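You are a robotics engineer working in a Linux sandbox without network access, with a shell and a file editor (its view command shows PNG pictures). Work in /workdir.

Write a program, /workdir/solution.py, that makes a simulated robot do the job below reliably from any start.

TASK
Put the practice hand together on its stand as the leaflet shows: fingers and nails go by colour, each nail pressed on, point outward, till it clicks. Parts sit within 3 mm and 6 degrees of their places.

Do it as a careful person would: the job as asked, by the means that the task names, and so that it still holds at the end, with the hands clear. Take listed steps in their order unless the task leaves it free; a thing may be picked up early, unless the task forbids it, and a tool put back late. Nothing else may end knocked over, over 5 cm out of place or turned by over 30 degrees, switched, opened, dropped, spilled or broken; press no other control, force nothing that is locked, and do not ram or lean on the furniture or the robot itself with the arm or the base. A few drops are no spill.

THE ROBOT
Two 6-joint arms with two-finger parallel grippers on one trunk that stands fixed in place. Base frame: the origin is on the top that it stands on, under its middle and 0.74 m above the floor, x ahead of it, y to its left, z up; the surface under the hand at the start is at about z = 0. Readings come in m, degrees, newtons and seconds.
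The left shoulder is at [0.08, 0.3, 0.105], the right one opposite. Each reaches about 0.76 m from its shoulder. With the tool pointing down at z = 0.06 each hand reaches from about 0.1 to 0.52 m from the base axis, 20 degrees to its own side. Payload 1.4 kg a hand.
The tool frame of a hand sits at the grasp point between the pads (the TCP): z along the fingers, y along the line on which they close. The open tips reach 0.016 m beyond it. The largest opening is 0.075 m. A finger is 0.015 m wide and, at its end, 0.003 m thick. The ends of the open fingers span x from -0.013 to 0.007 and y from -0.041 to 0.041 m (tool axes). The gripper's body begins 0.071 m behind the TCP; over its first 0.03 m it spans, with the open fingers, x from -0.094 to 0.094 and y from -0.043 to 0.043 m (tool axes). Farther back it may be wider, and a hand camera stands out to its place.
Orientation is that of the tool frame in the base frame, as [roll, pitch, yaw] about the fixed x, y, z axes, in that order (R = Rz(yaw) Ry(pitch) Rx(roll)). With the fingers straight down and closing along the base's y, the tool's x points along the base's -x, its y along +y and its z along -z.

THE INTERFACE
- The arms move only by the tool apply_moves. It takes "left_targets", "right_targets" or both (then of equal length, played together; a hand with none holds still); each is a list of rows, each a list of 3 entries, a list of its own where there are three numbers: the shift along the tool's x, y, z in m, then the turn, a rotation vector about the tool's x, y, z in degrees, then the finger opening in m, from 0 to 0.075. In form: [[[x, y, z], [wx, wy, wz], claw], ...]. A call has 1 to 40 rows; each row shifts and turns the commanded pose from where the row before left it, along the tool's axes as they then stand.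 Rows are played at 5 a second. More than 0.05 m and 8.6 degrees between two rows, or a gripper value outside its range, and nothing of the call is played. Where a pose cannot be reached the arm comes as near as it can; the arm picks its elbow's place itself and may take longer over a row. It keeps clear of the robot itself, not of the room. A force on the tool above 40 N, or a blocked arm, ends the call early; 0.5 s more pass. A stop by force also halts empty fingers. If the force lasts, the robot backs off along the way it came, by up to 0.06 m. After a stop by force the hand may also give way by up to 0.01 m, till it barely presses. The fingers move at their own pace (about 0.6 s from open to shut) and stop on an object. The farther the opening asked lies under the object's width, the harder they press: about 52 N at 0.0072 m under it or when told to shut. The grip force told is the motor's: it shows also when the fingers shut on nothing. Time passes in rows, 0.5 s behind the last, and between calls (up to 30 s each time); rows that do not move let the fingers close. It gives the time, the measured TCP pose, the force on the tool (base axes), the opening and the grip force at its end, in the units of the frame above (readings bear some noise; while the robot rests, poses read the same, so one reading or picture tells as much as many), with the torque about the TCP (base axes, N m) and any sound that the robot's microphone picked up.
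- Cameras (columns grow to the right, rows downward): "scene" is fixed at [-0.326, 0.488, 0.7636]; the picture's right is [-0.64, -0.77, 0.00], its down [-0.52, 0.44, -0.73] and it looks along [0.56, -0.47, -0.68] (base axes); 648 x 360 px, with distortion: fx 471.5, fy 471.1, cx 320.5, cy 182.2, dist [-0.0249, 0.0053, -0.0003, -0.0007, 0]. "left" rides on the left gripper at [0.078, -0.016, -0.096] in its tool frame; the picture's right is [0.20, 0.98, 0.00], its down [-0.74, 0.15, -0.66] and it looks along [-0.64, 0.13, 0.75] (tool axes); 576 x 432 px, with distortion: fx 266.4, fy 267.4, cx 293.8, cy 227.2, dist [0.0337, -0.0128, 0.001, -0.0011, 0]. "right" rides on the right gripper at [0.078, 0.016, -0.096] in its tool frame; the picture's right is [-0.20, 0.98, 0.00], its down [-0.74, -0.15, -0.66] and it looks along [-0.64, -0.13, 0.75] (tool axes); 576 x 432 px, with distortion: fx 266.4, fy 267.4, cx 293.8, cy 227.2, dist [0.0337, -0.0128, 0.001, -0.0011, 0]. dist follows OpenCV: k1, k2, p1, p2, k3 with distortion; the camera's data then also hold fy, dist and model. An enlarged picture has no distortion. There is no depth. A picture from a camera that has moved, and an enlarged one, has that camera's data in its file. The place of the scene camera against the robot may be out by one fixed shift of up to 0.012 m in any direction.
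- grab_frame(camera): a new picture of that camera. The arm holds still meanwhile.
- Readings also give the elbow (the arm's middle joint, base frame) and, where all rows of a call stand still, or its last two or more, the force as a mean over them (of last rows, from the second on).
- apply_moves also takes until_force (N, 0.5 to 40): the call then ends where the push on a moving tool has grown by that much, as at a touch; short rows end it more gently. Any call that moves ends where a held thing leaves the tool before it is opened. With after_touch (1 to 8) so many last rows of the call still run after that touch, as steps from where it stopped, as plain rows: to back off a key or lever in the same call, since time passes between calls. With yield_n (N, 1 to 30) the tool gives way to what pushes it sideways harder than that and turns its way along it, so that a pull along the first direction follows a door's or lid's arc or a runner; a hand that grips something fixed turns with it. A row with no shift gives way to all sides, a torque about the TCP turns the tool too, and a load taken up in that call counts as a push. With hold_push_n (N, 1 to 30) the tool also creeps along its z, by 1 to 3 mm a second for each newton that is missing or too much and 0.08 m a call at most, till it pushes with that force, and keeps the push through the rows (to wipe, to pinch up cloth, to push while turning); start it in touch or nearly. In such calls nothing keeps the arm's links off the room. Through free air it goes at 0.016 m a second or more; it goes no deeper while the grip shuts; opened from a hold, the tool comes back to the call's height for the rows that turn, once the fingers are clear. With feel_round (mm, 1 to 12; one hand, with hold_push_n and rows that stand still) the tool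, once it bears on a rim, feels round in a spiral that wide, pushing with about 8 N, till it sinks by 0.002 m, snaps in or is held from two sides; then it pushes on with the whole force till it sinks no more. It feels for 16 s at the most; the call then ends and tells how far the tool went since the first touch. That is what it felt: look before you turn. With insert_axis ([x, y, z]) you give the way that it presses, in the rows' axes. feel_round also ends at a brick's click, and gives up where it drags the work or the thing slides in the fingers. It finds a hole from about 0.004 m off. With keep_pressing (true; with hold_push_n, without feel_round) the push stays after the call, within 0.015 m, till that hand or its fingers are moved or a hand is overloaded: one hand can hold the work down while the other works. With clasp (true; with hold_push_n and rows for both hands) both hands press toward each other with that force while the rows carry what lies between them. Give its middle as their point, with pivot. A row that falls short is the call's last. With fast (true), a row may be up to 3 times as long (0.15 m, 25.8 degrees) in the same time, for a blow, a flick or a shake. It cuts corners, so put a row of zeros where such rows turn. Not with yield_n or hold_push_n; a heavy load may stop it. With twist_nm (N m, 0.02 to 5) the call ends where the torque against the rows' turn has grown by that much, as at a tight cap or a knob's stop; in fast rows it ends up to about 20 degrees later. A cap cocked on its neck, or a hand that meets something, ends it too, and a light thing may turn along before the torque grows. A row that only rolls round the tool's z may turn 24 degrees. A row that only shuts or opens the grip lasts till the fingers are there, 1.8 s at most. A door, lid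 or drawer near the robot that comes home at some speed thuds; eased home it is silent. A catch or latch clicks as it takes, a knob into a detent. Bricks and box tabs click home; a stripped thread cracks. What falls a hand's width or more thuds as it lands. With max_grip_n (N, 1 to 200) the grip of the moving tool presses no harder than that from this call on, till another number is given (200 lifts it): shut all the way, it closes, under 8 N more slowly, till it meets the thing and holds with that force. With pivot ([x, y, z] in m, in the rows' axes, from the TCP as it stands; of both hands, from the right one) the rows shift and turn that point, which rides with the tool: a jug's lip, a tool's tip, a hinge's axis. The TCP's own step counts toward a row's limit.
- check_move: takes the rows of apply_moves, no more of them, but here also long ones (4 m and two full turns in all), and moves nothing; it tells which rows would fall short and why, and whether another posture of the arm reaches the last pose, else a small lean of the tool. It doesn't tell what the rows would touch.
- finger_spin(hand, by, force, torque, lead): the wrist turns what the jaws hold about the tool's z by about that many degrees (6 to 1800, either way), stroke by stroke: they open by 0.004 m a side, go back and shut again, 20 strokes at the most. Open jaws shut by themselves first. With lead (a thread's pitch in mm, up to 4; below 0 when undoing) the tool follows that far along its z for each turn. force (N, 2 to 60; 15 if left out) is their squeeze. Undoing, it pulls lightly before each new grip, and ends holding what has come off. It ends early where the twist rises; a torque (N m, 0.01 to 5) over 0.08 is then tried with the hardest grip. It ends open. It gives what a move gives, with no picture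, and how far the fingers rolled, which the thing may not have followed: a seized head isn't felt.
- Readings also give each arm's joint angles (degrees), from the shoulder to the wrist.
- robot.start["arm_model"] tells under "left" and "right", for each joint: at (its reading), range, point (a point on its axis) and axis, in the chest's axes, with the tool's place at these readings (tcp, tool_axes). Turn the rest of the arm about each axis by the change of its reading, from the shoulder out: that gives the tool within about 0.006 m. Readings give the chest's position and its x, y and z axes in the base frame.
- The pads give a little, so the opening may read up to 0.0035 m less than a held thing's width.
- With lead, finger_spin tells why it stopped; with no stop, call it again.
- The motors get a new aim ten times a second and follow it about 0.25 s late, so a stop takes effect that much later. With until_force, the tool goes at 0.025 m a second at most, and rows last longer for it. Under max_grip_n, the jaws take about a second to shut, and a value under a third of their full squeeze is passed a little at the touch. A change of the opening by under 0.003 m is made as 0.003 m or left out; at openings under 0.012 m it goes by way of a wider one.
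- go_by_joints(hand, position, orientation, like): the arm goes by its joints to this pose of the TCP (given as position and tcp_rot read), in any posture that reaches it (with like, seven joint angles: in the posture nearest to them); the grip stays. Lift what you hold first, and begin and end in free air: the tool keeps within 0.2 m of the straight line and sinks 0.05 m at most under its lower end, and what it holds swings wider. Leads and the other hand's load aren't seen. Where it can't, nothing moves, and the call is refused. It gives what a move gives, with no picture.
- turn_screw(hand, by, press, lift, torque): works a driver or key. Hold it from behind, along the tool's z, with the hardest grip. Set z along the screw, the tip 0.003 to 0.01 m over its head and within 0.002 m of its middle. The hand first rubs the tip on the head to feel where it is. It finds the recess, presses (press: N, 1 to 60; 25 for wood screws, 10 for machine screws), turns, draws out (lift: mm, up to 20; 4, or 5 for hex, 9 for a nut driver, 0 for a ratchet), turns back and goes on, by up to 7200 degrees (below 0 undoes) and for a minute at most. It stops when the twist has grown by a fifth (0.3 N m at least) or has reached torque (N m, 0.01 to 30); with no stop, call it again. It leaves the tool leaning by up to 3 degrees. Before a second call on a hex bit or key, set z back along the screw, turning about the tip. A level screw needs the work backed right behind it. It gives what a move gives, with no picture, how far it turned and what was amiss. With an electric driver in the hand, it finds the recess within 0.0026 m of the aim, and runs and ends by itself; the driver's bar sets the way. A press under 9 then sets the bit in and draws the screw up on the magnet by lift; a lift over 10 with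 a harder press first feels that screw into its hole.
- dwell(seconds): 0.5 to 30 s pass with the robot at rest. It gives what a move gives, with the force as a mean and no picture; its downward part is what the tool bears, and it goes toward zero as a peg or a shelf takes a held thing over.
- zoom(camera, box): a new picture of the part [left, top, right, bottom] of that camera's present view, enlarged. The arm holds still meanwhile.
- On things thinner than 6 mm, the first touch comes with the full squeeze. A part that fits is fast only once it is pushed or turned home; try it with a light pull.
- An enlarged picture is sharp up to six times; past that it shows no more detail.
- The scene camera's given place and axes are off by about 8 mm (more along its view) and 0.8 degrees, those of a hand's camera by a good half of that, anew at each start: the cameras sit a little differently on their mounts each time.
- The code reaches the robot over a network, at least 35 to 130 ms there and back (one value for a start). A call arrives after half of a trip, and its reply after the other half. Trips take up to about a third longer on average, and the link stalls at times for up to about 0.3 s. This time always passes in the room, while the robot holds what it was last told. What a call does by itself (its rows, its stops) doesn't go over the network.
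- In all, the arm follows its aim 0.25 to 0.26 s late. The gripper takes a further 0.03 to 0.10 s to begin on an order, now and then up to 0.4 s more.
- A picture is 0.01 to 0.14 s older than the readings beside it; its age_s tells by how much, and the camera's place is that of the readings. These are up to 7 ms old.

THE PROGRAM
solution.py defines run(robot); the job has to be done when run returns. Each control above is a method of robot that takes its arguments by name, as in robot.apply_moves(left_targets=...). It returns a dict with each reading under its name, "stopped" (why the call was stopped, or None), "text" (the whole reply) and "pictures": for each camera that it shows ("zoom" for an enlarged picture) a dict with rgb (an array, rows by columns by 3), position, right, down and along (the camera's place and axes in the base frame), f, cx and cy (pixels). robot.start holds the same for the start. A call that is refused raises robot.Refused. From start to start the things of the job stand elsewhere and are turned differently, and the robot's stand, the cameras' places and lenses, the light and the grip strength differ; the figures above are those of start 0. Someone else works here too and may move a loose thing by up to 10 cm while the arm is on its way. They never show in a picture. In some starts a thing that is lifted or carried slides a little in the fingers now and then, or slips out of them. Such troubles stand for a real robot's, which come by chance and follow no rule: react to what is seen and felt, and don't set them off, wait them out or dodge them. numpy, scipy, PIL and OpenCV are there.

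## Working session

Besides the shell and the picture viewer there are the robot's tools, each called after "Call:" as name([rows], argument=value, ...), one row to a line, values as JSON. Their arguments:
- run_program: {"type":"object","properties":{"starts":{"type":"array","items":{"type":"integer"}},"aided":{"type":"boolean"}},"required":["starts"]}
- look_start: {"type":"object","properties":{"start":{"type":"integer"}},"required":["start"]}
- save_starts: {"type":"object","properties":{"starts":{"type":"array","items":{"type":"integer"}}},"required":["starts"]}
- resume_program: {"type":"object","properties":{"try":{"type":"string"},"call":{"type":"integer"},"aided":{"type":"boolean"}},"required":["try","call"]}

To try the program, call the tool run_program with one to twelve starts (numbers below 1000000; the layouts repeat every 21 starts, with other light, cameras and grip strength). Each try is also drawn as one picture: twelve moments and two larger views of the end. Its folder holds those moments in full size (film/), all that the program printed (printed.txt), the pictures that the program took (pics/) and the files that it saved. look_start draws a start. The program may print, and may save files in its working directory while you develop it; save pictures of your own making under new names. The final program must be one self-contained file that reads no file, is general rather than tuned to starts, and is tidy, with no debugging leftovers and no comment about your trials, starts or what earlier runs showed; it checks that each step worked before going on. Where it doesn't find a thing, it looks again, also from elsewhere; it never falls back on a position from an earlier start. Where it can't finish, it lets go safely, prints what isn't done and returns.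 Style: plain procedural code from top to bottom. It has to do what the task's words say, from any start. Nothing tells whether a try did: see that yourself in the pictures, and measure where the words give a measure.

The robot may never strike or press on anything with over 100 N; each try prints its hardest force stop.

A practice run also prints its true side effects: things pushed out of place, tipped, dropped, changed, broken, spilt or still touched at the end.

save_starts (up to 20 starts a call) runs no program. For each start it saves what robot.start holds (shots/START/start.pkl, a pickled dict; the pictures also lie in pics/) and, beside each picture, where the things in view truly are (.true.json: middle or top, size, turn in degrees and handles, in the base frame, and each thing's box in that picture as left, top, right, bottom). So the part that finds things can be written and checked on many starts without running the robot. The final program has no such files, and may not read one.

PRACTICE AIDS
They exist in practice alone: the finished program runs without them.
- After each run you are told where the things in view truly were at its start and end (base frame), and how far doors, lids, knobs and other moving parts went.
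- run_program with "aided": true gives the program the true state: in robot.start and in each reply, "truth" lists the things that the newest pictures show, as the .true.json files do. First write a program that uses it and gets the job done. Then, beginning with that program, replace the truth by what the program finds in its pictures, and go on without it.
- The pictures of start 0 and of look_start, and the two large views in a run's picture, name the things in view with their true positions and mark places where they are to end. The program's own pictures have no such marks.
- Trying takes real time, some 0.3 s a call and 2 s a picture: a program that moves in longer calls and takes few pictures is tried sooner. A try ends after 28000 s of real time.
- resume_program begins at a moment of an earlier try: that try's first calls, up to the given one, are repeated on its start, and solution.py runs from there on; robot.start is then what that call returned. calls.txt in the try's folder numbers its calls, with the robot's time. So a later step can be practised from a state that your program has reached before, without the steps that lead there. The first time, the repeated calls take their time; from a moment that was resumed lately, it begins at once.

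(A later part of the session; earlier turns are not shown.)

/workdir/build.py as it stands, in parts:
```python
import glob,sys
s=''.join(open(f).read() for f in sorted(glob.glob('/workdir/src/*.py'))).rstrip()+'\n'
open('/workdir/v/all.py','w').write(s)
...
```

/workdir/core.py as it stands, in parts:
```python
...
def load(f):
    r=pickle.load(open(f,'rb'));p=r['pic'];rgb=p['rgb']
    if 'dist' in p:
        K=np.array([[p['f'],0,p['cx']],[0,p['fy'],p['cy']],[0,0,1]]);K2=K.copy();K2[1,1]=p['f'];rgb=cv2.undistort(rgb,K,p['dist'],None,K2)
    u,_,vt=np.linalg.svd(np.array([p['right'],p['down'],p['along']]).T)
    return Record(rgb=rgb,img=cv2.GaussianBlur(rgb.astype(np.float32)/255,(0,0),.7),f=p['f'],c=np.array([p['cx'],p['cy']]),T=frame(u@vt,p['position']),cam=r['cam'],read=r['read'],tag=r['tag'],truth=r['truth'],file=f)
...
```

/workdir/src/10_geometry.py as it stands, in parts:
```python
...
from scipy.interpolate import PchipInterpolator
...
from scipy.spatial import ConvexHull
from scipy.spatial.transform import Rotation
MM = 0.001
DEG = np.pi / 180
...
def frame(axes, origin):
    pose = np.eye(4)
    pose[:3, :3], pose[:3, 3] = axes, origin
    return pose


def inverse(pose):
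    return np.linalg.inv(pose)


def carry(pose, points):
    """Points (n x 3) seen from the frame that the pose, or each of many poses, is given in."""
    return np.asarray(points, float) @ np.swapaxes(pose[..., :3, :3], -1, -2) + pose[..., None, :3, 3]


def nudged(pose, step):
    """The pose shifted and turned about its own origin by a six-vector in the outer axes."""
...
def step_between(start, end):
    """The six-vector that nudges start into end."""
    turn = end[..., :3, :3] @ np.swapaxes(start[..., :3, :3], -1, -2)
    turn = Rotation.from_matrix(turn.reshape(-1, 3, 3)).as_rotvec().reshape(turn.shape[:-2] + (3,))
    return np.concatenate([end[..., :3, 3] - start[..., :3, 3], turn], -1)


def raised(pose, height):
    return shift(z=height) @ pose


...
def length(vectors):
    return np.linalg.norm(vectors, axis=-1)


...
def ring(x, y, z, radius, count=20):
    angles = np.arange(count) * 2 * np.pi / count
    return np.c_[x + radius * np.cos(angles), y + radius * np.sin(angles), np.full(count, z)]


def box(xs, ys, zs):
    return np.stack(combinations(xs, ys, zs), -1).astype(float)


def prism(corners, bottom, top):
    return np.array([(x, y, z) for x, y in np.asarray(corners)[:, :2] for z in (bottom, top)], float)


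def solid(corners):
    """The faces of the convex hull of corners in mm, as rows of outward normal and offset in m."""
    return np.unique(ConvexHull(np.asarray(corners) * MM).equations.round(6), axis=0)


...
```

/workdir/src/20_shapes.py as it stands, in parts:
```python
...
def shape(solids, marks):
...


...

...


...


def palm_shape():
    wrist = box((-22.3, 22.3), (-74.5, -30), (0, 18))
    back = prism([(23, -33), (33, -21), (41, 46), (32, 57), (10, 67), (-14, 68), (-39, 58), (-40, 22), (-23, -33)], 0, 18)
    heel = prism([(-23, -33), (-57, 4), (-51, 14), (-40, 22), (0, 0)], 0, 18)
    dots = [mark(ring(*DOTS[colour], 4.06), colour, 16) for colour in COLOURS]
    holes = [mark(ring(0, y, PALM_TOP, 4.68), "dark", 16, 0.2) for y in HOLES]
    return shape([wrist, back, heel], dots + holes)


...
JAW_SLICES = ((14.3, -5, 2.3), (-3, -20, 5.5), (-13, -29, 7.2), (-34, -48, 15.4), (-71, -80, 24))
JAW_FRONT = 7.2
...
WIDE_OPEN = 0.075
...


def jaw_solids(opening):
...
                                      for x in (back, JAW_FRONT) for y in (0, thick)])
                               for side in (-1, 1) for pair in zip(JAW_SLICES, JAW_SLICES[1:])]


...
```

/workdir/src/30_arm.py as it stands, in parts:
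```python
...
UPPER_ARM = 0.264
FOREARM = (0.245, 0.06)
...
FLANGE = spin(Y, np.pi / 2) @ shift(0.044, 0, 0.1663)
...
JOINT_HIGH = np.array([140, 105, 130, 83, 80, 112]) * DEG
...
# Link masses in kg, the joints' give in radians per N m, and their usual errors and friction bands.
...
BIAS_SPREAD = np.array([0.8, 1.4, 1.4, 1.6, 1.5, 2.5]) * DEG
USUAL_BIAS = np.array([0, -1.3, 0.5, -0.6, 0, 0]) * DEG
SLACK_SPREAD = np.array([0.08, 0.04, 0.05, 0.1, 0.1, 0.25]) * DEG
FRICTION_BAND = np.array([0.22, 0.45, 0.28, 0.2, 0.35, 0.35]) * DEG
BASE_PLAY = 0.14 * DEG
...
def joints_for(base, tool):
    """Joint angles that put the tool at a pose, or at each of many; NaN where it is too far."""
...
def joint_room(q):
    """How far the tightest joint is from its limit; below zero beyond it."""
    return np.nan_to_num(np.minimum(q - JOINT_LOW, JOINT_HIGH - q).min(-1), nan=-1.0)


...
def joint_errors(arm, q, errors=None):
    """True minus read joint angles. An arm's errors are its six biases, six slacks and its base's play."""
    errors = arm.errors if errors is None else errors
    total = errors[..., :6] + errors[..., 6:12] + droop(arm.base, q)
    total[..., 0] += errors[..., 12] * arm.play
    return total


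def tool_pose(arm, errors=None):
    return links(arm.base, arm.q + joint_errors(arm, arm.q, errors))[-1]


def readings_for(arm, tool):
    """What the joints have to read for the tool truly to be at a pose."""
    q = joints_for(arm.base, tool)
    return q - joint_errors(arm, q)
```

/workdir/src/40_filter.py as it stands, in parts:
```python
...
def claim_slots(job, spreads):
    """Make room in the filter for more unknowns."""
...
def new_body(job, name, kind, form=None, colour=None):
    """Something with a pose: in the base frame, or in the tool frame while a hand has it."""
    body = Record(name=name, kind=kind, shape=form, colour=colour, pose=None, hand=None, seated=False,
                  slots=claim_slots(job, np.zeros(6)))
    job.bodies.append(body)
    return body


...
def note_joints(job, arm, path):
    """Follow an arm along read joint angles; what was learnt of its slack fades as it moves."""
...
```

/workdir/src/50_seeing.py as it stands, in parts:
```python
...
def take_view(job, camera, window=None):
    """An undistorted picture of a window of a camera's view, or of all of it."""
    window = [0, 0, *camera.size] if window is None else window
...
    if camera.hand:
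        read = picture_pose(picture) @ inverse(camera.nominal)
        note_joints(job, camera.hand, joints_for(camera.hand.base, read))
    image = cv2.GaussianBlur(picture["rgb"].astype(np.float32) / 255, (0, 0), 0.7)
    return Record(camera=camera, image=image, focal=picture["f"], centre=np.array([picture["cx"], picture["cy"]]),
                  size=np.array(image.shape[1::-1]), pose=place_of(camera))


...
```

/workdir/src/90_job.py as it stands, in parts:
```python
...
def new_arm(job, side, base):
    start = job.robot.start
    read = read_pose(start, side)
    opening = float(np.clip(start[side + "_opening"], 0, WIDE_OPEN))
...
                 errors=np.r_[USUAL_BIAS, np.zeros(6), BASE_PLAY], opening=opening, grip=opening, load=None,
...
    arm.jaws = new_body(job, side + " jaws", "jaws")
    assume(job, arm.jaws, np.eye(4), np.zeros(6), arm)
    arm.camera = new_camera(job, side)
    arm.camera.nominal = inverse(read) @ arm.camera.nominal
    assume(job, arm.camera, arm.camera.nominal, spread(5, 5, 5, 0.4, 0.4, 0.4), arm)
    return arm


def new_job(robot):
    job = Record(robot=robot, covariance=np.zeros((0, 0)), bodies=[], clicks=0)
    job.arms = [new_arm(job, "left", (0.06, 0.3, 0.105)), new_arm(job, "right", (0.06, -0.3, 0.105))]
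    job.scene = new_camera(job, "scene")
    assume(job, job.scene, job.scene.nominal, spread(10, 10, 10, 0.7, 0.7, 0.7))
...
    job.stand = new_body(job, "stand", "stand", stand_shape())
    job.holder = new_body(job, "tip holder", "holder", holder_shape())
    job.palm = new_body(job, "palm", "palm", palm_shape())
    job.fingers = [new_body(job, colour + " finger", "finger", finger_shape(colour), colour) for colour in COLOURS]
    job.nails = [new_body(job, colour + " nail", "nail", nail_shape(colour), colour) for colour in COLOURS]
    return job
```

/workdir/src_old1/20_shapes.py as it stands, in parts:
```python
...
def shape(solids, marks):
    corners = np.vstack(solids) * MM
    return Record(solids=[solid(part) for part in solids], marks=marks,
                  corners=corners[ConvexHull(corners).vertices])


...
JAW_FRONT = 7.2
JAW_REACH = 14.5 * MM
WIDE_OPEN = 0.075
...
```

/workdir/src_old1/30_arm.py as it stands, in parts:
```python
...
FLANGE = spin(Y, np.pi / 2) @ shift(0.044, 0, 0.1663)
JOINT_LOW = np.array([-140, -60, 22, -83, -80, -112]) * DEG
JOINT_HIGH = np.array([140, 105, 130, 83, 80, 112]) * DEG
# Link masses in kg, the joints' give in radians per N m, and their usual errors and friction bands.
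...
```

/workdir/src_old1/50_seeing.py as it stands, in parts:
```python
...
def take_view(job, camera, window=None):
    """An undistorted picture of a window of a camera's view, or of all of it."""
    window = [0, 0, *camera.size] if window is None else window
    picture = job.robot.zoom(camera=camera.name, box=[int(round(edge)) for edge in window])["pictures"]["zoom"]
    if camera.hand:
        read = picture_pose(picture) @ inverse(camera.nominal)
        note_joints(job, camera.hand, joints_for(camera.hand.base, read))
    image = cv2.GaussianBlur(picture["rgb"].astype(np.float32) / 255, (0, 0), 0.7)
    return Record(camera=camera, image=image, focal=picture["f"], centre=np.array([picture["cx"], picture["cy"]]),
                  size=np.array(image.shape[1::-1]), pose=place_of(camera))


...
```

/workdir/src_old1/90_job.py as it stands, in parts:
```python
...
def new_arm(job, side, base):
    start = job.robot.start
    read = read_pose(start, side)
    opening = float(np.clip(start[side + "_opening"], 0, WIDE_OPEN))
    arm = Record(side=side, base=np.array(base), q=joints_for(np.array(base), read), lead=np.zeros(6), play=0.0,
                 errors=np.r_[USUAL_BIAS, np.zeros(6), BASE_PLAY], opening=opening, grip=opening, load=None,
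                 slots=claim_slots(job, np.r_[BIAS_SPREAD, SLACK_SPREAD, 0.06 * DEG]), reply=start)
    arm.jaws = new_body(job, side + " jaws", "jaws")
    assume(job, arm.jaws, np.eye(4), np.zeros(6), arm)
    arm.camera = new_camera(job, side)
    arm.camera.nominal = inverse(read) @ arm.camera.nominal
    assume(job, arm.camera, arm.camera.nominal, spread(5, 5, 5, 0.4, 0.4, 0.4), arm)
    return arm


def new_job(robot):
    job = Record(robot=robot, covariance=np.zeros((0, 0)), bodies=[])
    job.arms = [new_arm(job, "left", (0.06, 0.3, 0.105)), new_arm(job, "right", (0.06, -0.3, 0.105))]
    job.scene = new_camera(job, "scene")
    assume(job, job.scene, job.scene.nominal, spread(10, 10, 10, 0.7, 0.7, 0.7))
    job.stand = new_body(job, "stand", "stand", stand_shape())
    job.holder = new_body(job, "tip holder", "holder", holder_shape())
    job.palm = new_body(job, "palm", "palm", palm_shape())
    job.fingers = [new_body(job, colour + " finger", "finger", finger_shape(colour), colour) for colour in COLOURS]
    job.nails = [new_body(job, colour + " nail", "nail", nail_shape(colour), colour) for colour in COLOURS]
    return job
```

```bash
cd /workdir && cp -r src src_old1 && cat > src/60_moving.py <<'E'


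# ---------------------------------------------------------------- moving
# The joints are springs with dry friction: each comes to rest a lag short of its aim. The lags
# are learnt as the arm moves, and a push is made by leading the aims beyond the joints.

def read_pose(reply, side):
    turn = Rotation.from_euler("xyz", reply[side + "_tcp_rot"], degrees=True)
    return frame(turn.as_matrix(), reply[side + "_position"])


def rows_for(arm, aims):
    """Rows that lead from the present aim through joint aims, split where they would be too long."""
    corners = np.vstack([arm.aim, aims])
    tools = links(arm.base, corners)[-1]
    steps = step_between(tools[:-1], tools[1:])
    counts = np.maximum(length(steps[:, :3]) / 0.042, length(steps[:, 3:]) / (7.5 * DEG)).astype(int) + 1
    between = [np.linspace(start, end, count + 1)[1:] for start, end, count in zip(corners, aims, counts)]
    tools = links(arm.base, np.vstack([arm.aim] + between))[-1]
    steps = step_between(np.eye(4), inverse(tools[:-1]) @ tools[1:])
    return [[step[:3].tolist(), (step[3:] / DEG).tolist(), float(arm.grip)] for step in steps]


def listen(job, reply):
    job.clicks += sum(sound in str(reply.get("heard", "")) for sound in ("snap", "click"))
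    return reply


def send(job, arm, aims, **options):
    """Play joint aims in one call. False if it was stopped."""
    reply = listen(job, job.robot.apply_moves(**{arm.side + "_targets": rows_for(arm, aims)}, **options))
    reached = joints_for(arm.base, read_pose(reply, arm.side))
    on_the_way = [] if reply["stopped"] else [q for q in aims[:-1] if abs(q[0] - reached[0]) > DEG]
    note_joints(job, arm, np.array(on_the_way + [reached]))
    arm.aim = reached if reply["stopped"] else aims[-1]
    arm.opening = max(reply[arm.side + "_opening"], 0.0)
    arm.force = np.array(reply[arm.side + "_wrist_force"])
    return not reply["stopped"]


def follow(job, arm, path, free=True, **options):
    """Move through read joint angles, a row for each. False if the move was stopped."""
    aims, ways, before = [], np.zeros(6), arm.q
    for q in path:
        moving = np.abs(q - before) > 0.02 * DEG
        ways, before = np.where(moving, np.sign(q - before), ways), np.where(moving, q, before)
        aims.append(q + arm.lags.mean(0) + ways * (arm.lags[1] - arm.lags[0]) / 2)
    if not all(send(job, arm, aims[k:k + 30], **options) for k in range(0, len(aims), 30)):
        return False
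    if free:
        for lags, way in zip(arm.lags, (-1, 1)):
            lags += (ways == way) * np.clip(0.4 * (arm.aim - arm.q - lags), -0.1 * DEG, 0.1 * DEG)
    return True


def glide(job, arm, tool, pace=0.015, **options):
    """Move the tool along a straight line, pace metres a row. False if it can't or was stopped."""
    start = tool_pose(arm)
    step = step_between(start, tool)
    count = int(max(1, np.ceil(length(step[:3]) / pace), np.ceil(length(step[3:]) / (5 * DEG))))
    path = readings_for(arm, nudged(start, np.linspace(0, 1, count + 1)[1:, None] * step))
    return joint_room(path).min() > -JOINT_RESERVE and follow(job, arm, path, **options)


def sweep(arm, start, end):
    """Joint angles on the way from start to end, eased at both ends and close enough together to be rows."""
    tools = links(arm.base, np.linspace(start, end, 21))[-1]
    steps = step_between(tools[:-1], tools[1:])
    count = int(20 * max(length(steps[:, :3]).max() / 0.03, length(steps[:, 3:]).max() / (6 * DEG))) + 1
    shares = np.r_[0.4, np.arange(1, count), count - 0.4, count] / count
    return start + shares[:, None] * (end - start)


def point_slopes(arm, point):
    """How a point that rides with the tool moves with each joint (3 x 6)."""
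    tools = links(arm.base, arm.q + np.vstack([np.zeros(6), 1e-6 * np.eye(6)]))[-1]
    places = carry(tools, carry(inverse(tool_pose(arm)), [point]))[:, 0]
    return (places[1:] - places[0]).T / 1e-6


def home_in(job, arm, spot, target, tolerance, drop=0.0):
    """Bring a spot of the tool to where the shoulder alone would lower it by drop onto a target.

    Only the wrist and the shoulder move, since they take the finest steps.
    """
    joints = [1, 3, 4]
    for _ in range(10):
        point = carry(tool_pose(arm), [spot])[0]
        slopes = point_slopes(arm, point)
        turns = np.linalg.solve(slopes[:, joints], target - point + drop * slopes[:, 1] / slopes[Z, 1])
        shifts = np.abs(turns) * length(slopes.T[joints]) / tolerance / (2.5, 1, 1)
        if shifts.max() < 1:
            return True
        q = arm.q.copy()
        q[joints] += np.clip(turns, -2 * DEG, 2 * DEG) * (shifts > 0.7)
        if not follow(job, arm, [q]):
            break
    return False


def sink(job, arm, depth, free=False):
    """Lower the tool by the shoulder alone, which leaves the wrist as it was set."""
    q = arm.q.copy()
    q[1] -= depth / point_slopes(arm, tip_of(arm))[Z, 1]
    return follow(job, arm, np.linspace(arm.q, q, 5)[1:], free)


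def push(job, arm, tools, spot, force):
    """Lead the tool through poses while a spot of it pushes down with a force in N."""
    lead = point_slopes(arm, carry(tool_pose(arm), [spot])[0])[Z] * -force / STIFFNESS
    path = readings_for(arm, np.array(tools))
    return np.isfinite(path).all() and send(job, arm, path + arm.lags.mean(0) + lead)


def press(job, arm, spot, forces, until_click=False):
    """Push straight down with growing forces, then ease off. Gives how far the tool sank at each."""
    start, clicks, depths = tool_pose(arm), job.clicks, [0.0]
    for force in forces:
        going = push(job, arm, [raised(start, -depths[-1])] * 2, spot, force)
        depths.append(carry(start, [spot])[0, Z] - carry(tool_pose(arm), [spot])[0, Z])
        if not going or depths[-1] > 0.025 or until_click and job.clicks > clicks:
            break
    for share in (0.4, 0):
        push(job, arm, [tool_pose(arm)] * 2, spot, share * force)
    return np.array(depths[1:])


def tip_of(arm):
    return carry(tool_pose(arm), [TIP])[0]


def set_opening(job, arm, opening, force=200):
    """Open or shut the jaws where they are, and wait for them."""
    arm.grip = opening
    send(job, arm, np.tile(arm.q + arm.lags.mean(0), (2 if force > 50 else 7, 1)), max_grip_n=force)
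E
cat > src/70_room.py <<'E'


# ---------------------------------------------------------------- room to move

def cells_of(points, cell):
    """The map cells under points, as a pair of index arrays."""
    index = ((points[..., :2] - MAP_CORNER) / cell).astype(np.int32)
    return tuple(np.clip(index[..., axis], 0, round(MAP_SIZE[axis] / cell) - 1) for axis in (X, Y))


def map_points(cell):
    """The middles of all map cells, on the table."""
    xs, ys = (MAP_CORNER[axis] + (np.arange(round(MAP_SIZE[axis] / cell)) + 0.5) * cell for axis in (X, Y))
    return np.stack(np.broadcast_arrays(xs[:, None], ys, 0.0), -1)


def disc(radius):
    """Squared distances from the middle, in cells, and which of them lie within a radius."""
    steps = np.arange(-int(radius), int(radius) + 1)
    squares = steps[:, None] ** 2 + steps ** 2
    return squares, (squares <= radius ** 2).astype(np.uint8)


def height_map(job, ignored):
    """How high the known things stand over each fine cell."""
    points = map_points(FINE)
    heights = np.zeros(points.shape[:2], np.float32)
    for body in job.bodies:
        if body.shape is None or body.pose is None or body.hand or any(body is other for other in ignored):
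            continue
        for faces, corners in zip(body.shape.solids, body.shape.parts):
            rows, columns = cells_of(carry(body.pose, corners), FINE)
            patch = np.s_[rows.min():rows.max() + 1, columns.min():columns.max() + 1]
            planes = faces @ inverse(body.pose)
            levels = -(points[patch] @ planes[:, :3].T + planes[:, 3]) / (planes[:, Z] + 1e-9)
            top, bottom = levels[..., planes[:, Z] > -1e-9].min(-1), levels[..., planes[:, Z] <= -1e-9].max(-1)
            heights[patch] = np.maximum(heights[patch], np.where(top >= bottom, top, 0))
    return heights


def survey_room(job, ignored=()):
    """Height maps that the jaws, the gripper's body and the middles of the links have to stay above."""
    heights = height_map(job, ignored)
    step = round(COARSE / FINE)
    coarse = heights.reshape(len(heights) // step, step, -1, step).max((1, 3))
    tall = cv2.dilate(coarse * (coarse > 0.05), disc(1.5)[1])
    squares, reach = disc(LINK_RADIUS / COARSE)
    bulge = np.sqrt(np.maximum(LINK_RADIUS ** 2 - squares * COARSE ** 2, 0))
    return Record(heights=heights, jaws=cv2.dilate(heights, disc(1)[1]),
                  body=np.maximum(cv2.dilate(coarse, disc(1)[1]), tall) + 4 * MM,
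                  links=grey_dilation(coarse, footprint=reach, structure=bulge))


def link_points(arm, q):
    """Middles of balls that cover an arm from above its shoulder to its gripper's body."""
    shoulder, elbow, wrist, neck, tool = links(arm.base, q)
    chain = [carry(shoulder, [(0, 0, z) for z in (0.09, 0.15, 0.21, UPPER_ARM)]),
             carry(elbow, [(x, 0, FOREARM[1]) for x in (0.03, 0.085, 0.14, 0.195, FOREARM[0])]),
             carry(neck, [(-0.03, 0, 0.03), (0, 0, 0), (0.04, 0, 0)])]
    return np.concatenate(chain, -2), tool


def arm_balls(arm, q):
    """Middles of balls that cover a whole arm but for its jaws' ends."""
    chain, tool = link_points(arm, q)
    return np.concatenate([chain, carry(tool, [(-0.06, 0, -0.08), (0.07, 0, -0.095), (-0.02, 0, -0.045)])], -2)


def clearance(job, room, arm, q, opening, cargo=None, wide=False):
    """How far an arm at true joint angles (n x 6) stays above things and from the other arm, in m.

    Cargo is points in the tool frame. With wide, the jaws keep as far away as the gripper's body.
    """
    gaps = np.full(len(q), -1.0)
    other = next(each for each in job.arms if each is not arm)
    index = np.flatnonzero(np.isfinite(q).all(-1))
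    chain, tool = link_points(arm, q[index])
    jaws = jaw_points(opening) if cargo is None else np.vstack([jaw_points(opening), cargo])
    tests = [(chain, room.links, COARSE), (carry(tool, GRIPPER_POINTS), room.body, COARSE),
             (carry(tool, jaws), *((room.body, COARSE) if wide else (room.jaws, FINE)))]
    gaps[index] = np.min([(points[..., Z] - heights[cells_of(points, cell)]).min(-1, initial=1)
                          for points, heights, cell in tests], 0)
    if other.load is None:
        apart = length(arm_balls(arm, q[index])[:, :, None] - arm_balls(other, other.q)).min((1, 2))
        gaps[index] = np.minimum(gaps[index], apart - 2 * LINK_RADIUS)
    return gaps


def cargo_of(arm):
    return None if arm.load is None else carry(arm.load.pose, arm.load.shape.points)


def plan_travel(job, arm, goal):
    """Read joint angles to sweep through, so as to reach a goal without touching anything; or None."""
    room = survey_room(job)
    opening, cargo = max(arm.opening, arm.grip), cargo_of(arm)

    def gaps(q):
        return clearance(job, room, arm, q + joint_errors(arm, q), opening, cargo, wide=True)

    end_gaps = gaps(np.array([arm.q, goal]))

    def open_way(start, end, start_gap, end_gap):
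        shares = np.linspace(0, 1, int(np.abs(end - start).max() / (1.5 * DEG)) + 3)[:, None]
        q = start + shares * (end - start)
        tips = links(arm.base, q)[-1][:, :3, 3]
        needed = np.minimum(start_gap + 0.15 * length(tips - tips[0]), end_gap + 0.15 * length(tips - tips[-1]))
        return (gaps(q) > np.minimum(needed - 2 * MM, TRAVEL_GAP)).all()

    if open_way(arm.q, goal, *end_gaps):
        return [goal]
    random = np.random.default_rng(0)
    count = 600
    stops = arm.q + random.choice([0, 0.25, 0.5, 0.75, 1], (count, 1)) * (goal - arm.q)
    drawn_in = random.uniform(0, 1, (count, 1)) ** 2 * (0, 1, 1, 1, 0, 0)
    stops += drawn_in * (LOOKOUT - stops) + random.normal(0, 12 * DEG, (count, 6)) * random.uniform(0, 1.5, (count, 1))
    stops = stops[(joint_room(stops) > 0) & (gaps(stops) > 1.5 * TRAVEL_GAP)]
    weights = np.array([1, 1.5, 1, 0.6, 0.5, 0.3])
    before, after = length((stops - arm.q) * weights), length((stops - goal) * weights)
    first, last = [], []
    for k in np.argsort(before + after)[:250]:
        leaves, arrives = open_way(arm.q, stops[k], end_gaps[0], 1), open_way(stops[k], goal, 1, end_gaps[1])
        if leaves and arrives:
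            return [stops[k], goal]
        pairs = [(k, j) for j in last[:6]] * leaves + [(j, k) for j in first[:6]] * arrives
        for one, two in pairs:
            if open_way(stops[one], stops[two], 1, 1):
                return [stops[one], stops[two], goal]
        first += [k] * leaves
        last += [k] * arrives
    return None


def travel(job, arm, goal):
    """Go to read joint angles through free air. False if there is no way or the move was stopped."""
    stops = plan_travel(job, arm, goal)
    if stops is None:
        return False
    return follow(job, arm, np.vstack([sweep(arm, start, end) for start, end in zip([arm.q] + stops, stops)]))


def park(job, arm):
    """Draw an arm up and turn it a little outward, away from the other arm's work."""
    rest = LOOKOUT + (np.sign(arm.base[Y]) * 15 * DEG, 0, 0, 0, 0, 0)
    return np.abs(arm.q - rest).max() < 3 * DEG or travel(job, arm, rest)
E
python3 - <<'E'
import re
p='/workdir/src/'
def sub(f,a,b,n=1):
    s=open(p+f).read();assert a in s,(f,a);open(p+f,'w').write(s.replace(a,b) if n==0 else s.replace(a,b,n))
sub('10_geometry.py','from scipy.spatial import ConvexHull','from scipy.ndimage import grey_dilation\nfrom scipy.spatial import ConvexHull')
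sub('20_shapes.py','''    corners = np.vstack(solids) * MM
    return Record(solids=[solid(part) for part in solids], marks=marks,
                  corners=corners[ConvexHull(corners).vertices])''','''    parts = [np.asarray(part, float) * MM for part in solids]
    corners = np.vstack(parts)
    size = length(np.ptp(corners, axis=0))
    filled = np.vstack([start + share * (part - start) for part in parts for start in part[::max(len(part) // 6, 1)]
                        for share in (0.25, 0.5, 0.75, 1)])
    filled = filled[np.argsort(filled[:, Z], kind="stable")]
    spaced = np.unique(np.round(filled / (size / 9)), axis=0, return_index=True)[1]
    return Record(solids=[solid(part) for part in solids], parts=parts, marks=marks,
                  corners=corners[ConvexHull(corners).vertices], points=filled[spaced])''')
sub('20_shapes.py','''def palm_shape():''','''def leaflet_shape():
    """A card folded like a tent, with its print toward -y."""
    return shape([[(x, y, z) for x in (-210, 210) for y, z in ((-96.5, 0), (96.5, 0), (-3, 265), (3, 265))]], [])


def trunk_shape():
    return shape([prism(ring(0, 0, 0, 24), 0, 900), prism(ring(0, 0, 0, 46), 0, 60)], [])


def palm_shape():''')
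s=open(p+'20_shapes.py').read()
i=s.index('JAW_REACH =')
s=s[:i]+'''TIP = np.array([0, 0, 15.5]) * MM
WIDE_OPEN = 0.075
HOUSING = box((-94, 6), (-43, 43), (-130, -71))
GRIPPER_POINTS = np.vstack([box(np.linspace(-94, 6, 7), np.linspace(-45, 45, 7), (-71,)),
                            box((-94, -69, -44, -19, 6), (-45, -22, 0, 22, 45), (-105,)),
                            box((30, 55), (-20, 0, 20), (-110,)), box((72, 94), (-38, -19, 0, 19, 38), (-74,)),
                            box((110,), (-38, -19, 0, 19, 38), (-92, -115))]) * MM


def jaw_solids(opening):
    """The gripper's housing, and each jaw as a stack of wedges."""
    return [solid(HOUSING)] + [solid([(x, side * (opening / 2 / MM + y), z) for z, back, thick in pair
                                      for x in (back, JAW_FRONT) for y in (0, thick)])
                               for side in (-1, 1) for pair in zip(JAW_SLICES, JAW_SLICES[1:])]


def jaw_points(opening):
    """Points round both jaws, closest together at their ends."""
    depths, backs, thicknesses = np.array(JAW_SLICES[::-1], float).T
    levels = ((TIP[Z] / MM, 4), (11.5, 2), (7, 3), (2, 2), (-4, 3), (-12, 2), (-22, 3), (-34, 2), (-52, 3))
    points = [(x, side * (opening / 2 / MM + y), z) for z, count in levels
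              for x in np.linspace(np.interp(z, depths, backs), JAW_FRONT, count)
              for y in (0, np.interp(z, depths, thicknesses)) for side in (-1, 1)]
    return np.array(points) * MM
'''
open(p+'20_shapes.py','w').write(s)
sub('30_arm.py','''JOINT_LOW = np.array([-140, -60, 22, -83, -80, -112]) * DEG
JOINT_HIGH = np.array([140, 105, 130, 83, 80, 112]) * DEG''','''JOINT_LOW = np.array([-140, -30, 24, -83, -80, -112]) * DEG
JOINT_HIGH = np.array([140, 105, 130, 83, 80, 112]) * DEG
JOINT_RESERVE = 4 * DEG
LOOKOUT = np.array([0, -10, 70, 80, 0, 0]) * DEG
LINK_RADIUS = 0.055
STIFFNESS = np.array([80, 80, 80, 10, 10, 10])''')
sub('70_room.py','''# ---------------------------------------------------------------- room to move
''','''# ---------------------------------------------------------------- room to move

MAP_CORNER = np.array([-0.3, -0.9])
MAP_SIZE = np.array([1.3, 1.7])
FINE, COARSE = 2 * MM, 10 * MM
TRAVEL_GAP = 0.018

''')
sub('90_job.py','''    arm = Record(side=side, base=np.array(base), q=joints_for(np.array(base), read), lead=np.zeros(6), play=0.0,
                 errors=np.r_[USUAL_BIAS, np.zeros(6), BASE_PLAY], opening=opening, grip=opening, load=None,
                 slots=claim_slots(job, np.r_[BIAS_SPREAD, SLACK_SPREAD, 0.06 * DEG]), reply=start)''','''    q = joints_for(np.array(base), read)
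    arm = Record(side=side, base=np.array(base), q=q, aim=q, lags=np.outer((-1, 1), FRICTION_BAND), play=0.0,
                 errors=np.r_[USUAL_BIAS, np.zeros(6), BASE_PLAY], opening=opening, grip=opening, load=None,
                 slots=claim_slots(job, np.r_[BIAS_SPREAD, SLACK_SPREAD, 0.06 * DEG]), force=np.zeros(3))''')
sub('90_job.py','bodies=[])','bodies=[], clicks=0)')
sub('90_job.py','''    job.stand = new_body''','''    job.trunk = new_body(job, "trunk", "trunk", trunk_shape())
    job.trunk.pose = np.eye(4)
    job.leaflet = new_body(job, "leaflet", "leaflet", leaflet_shape())
    job.stand = new_body''')
sub('50_seeing.py','''    picture = job.robot.zoom(camera=camera.name, box=[int(round(edge)) for edge in window])["pictures"]["zoom"]''','''    reply = listen(job, job.robot.zoom(camera=camera.name, box=[int(round(edge)) for edge in window]))
    picture = reply["pictures"]["zoom"]''')
E
python3 - <<'E'
import pickle
d=pickle.load(open('/workdir/shots/0/start.pkl','rb'))
for j in d['arm_model']['left']['joints'] if 'joints' in d['arm_model']['left'] else d['arm_model']['left']:print(j)
E
```

```text
at
range
point
axis
slides
tcp
tool_axes
```

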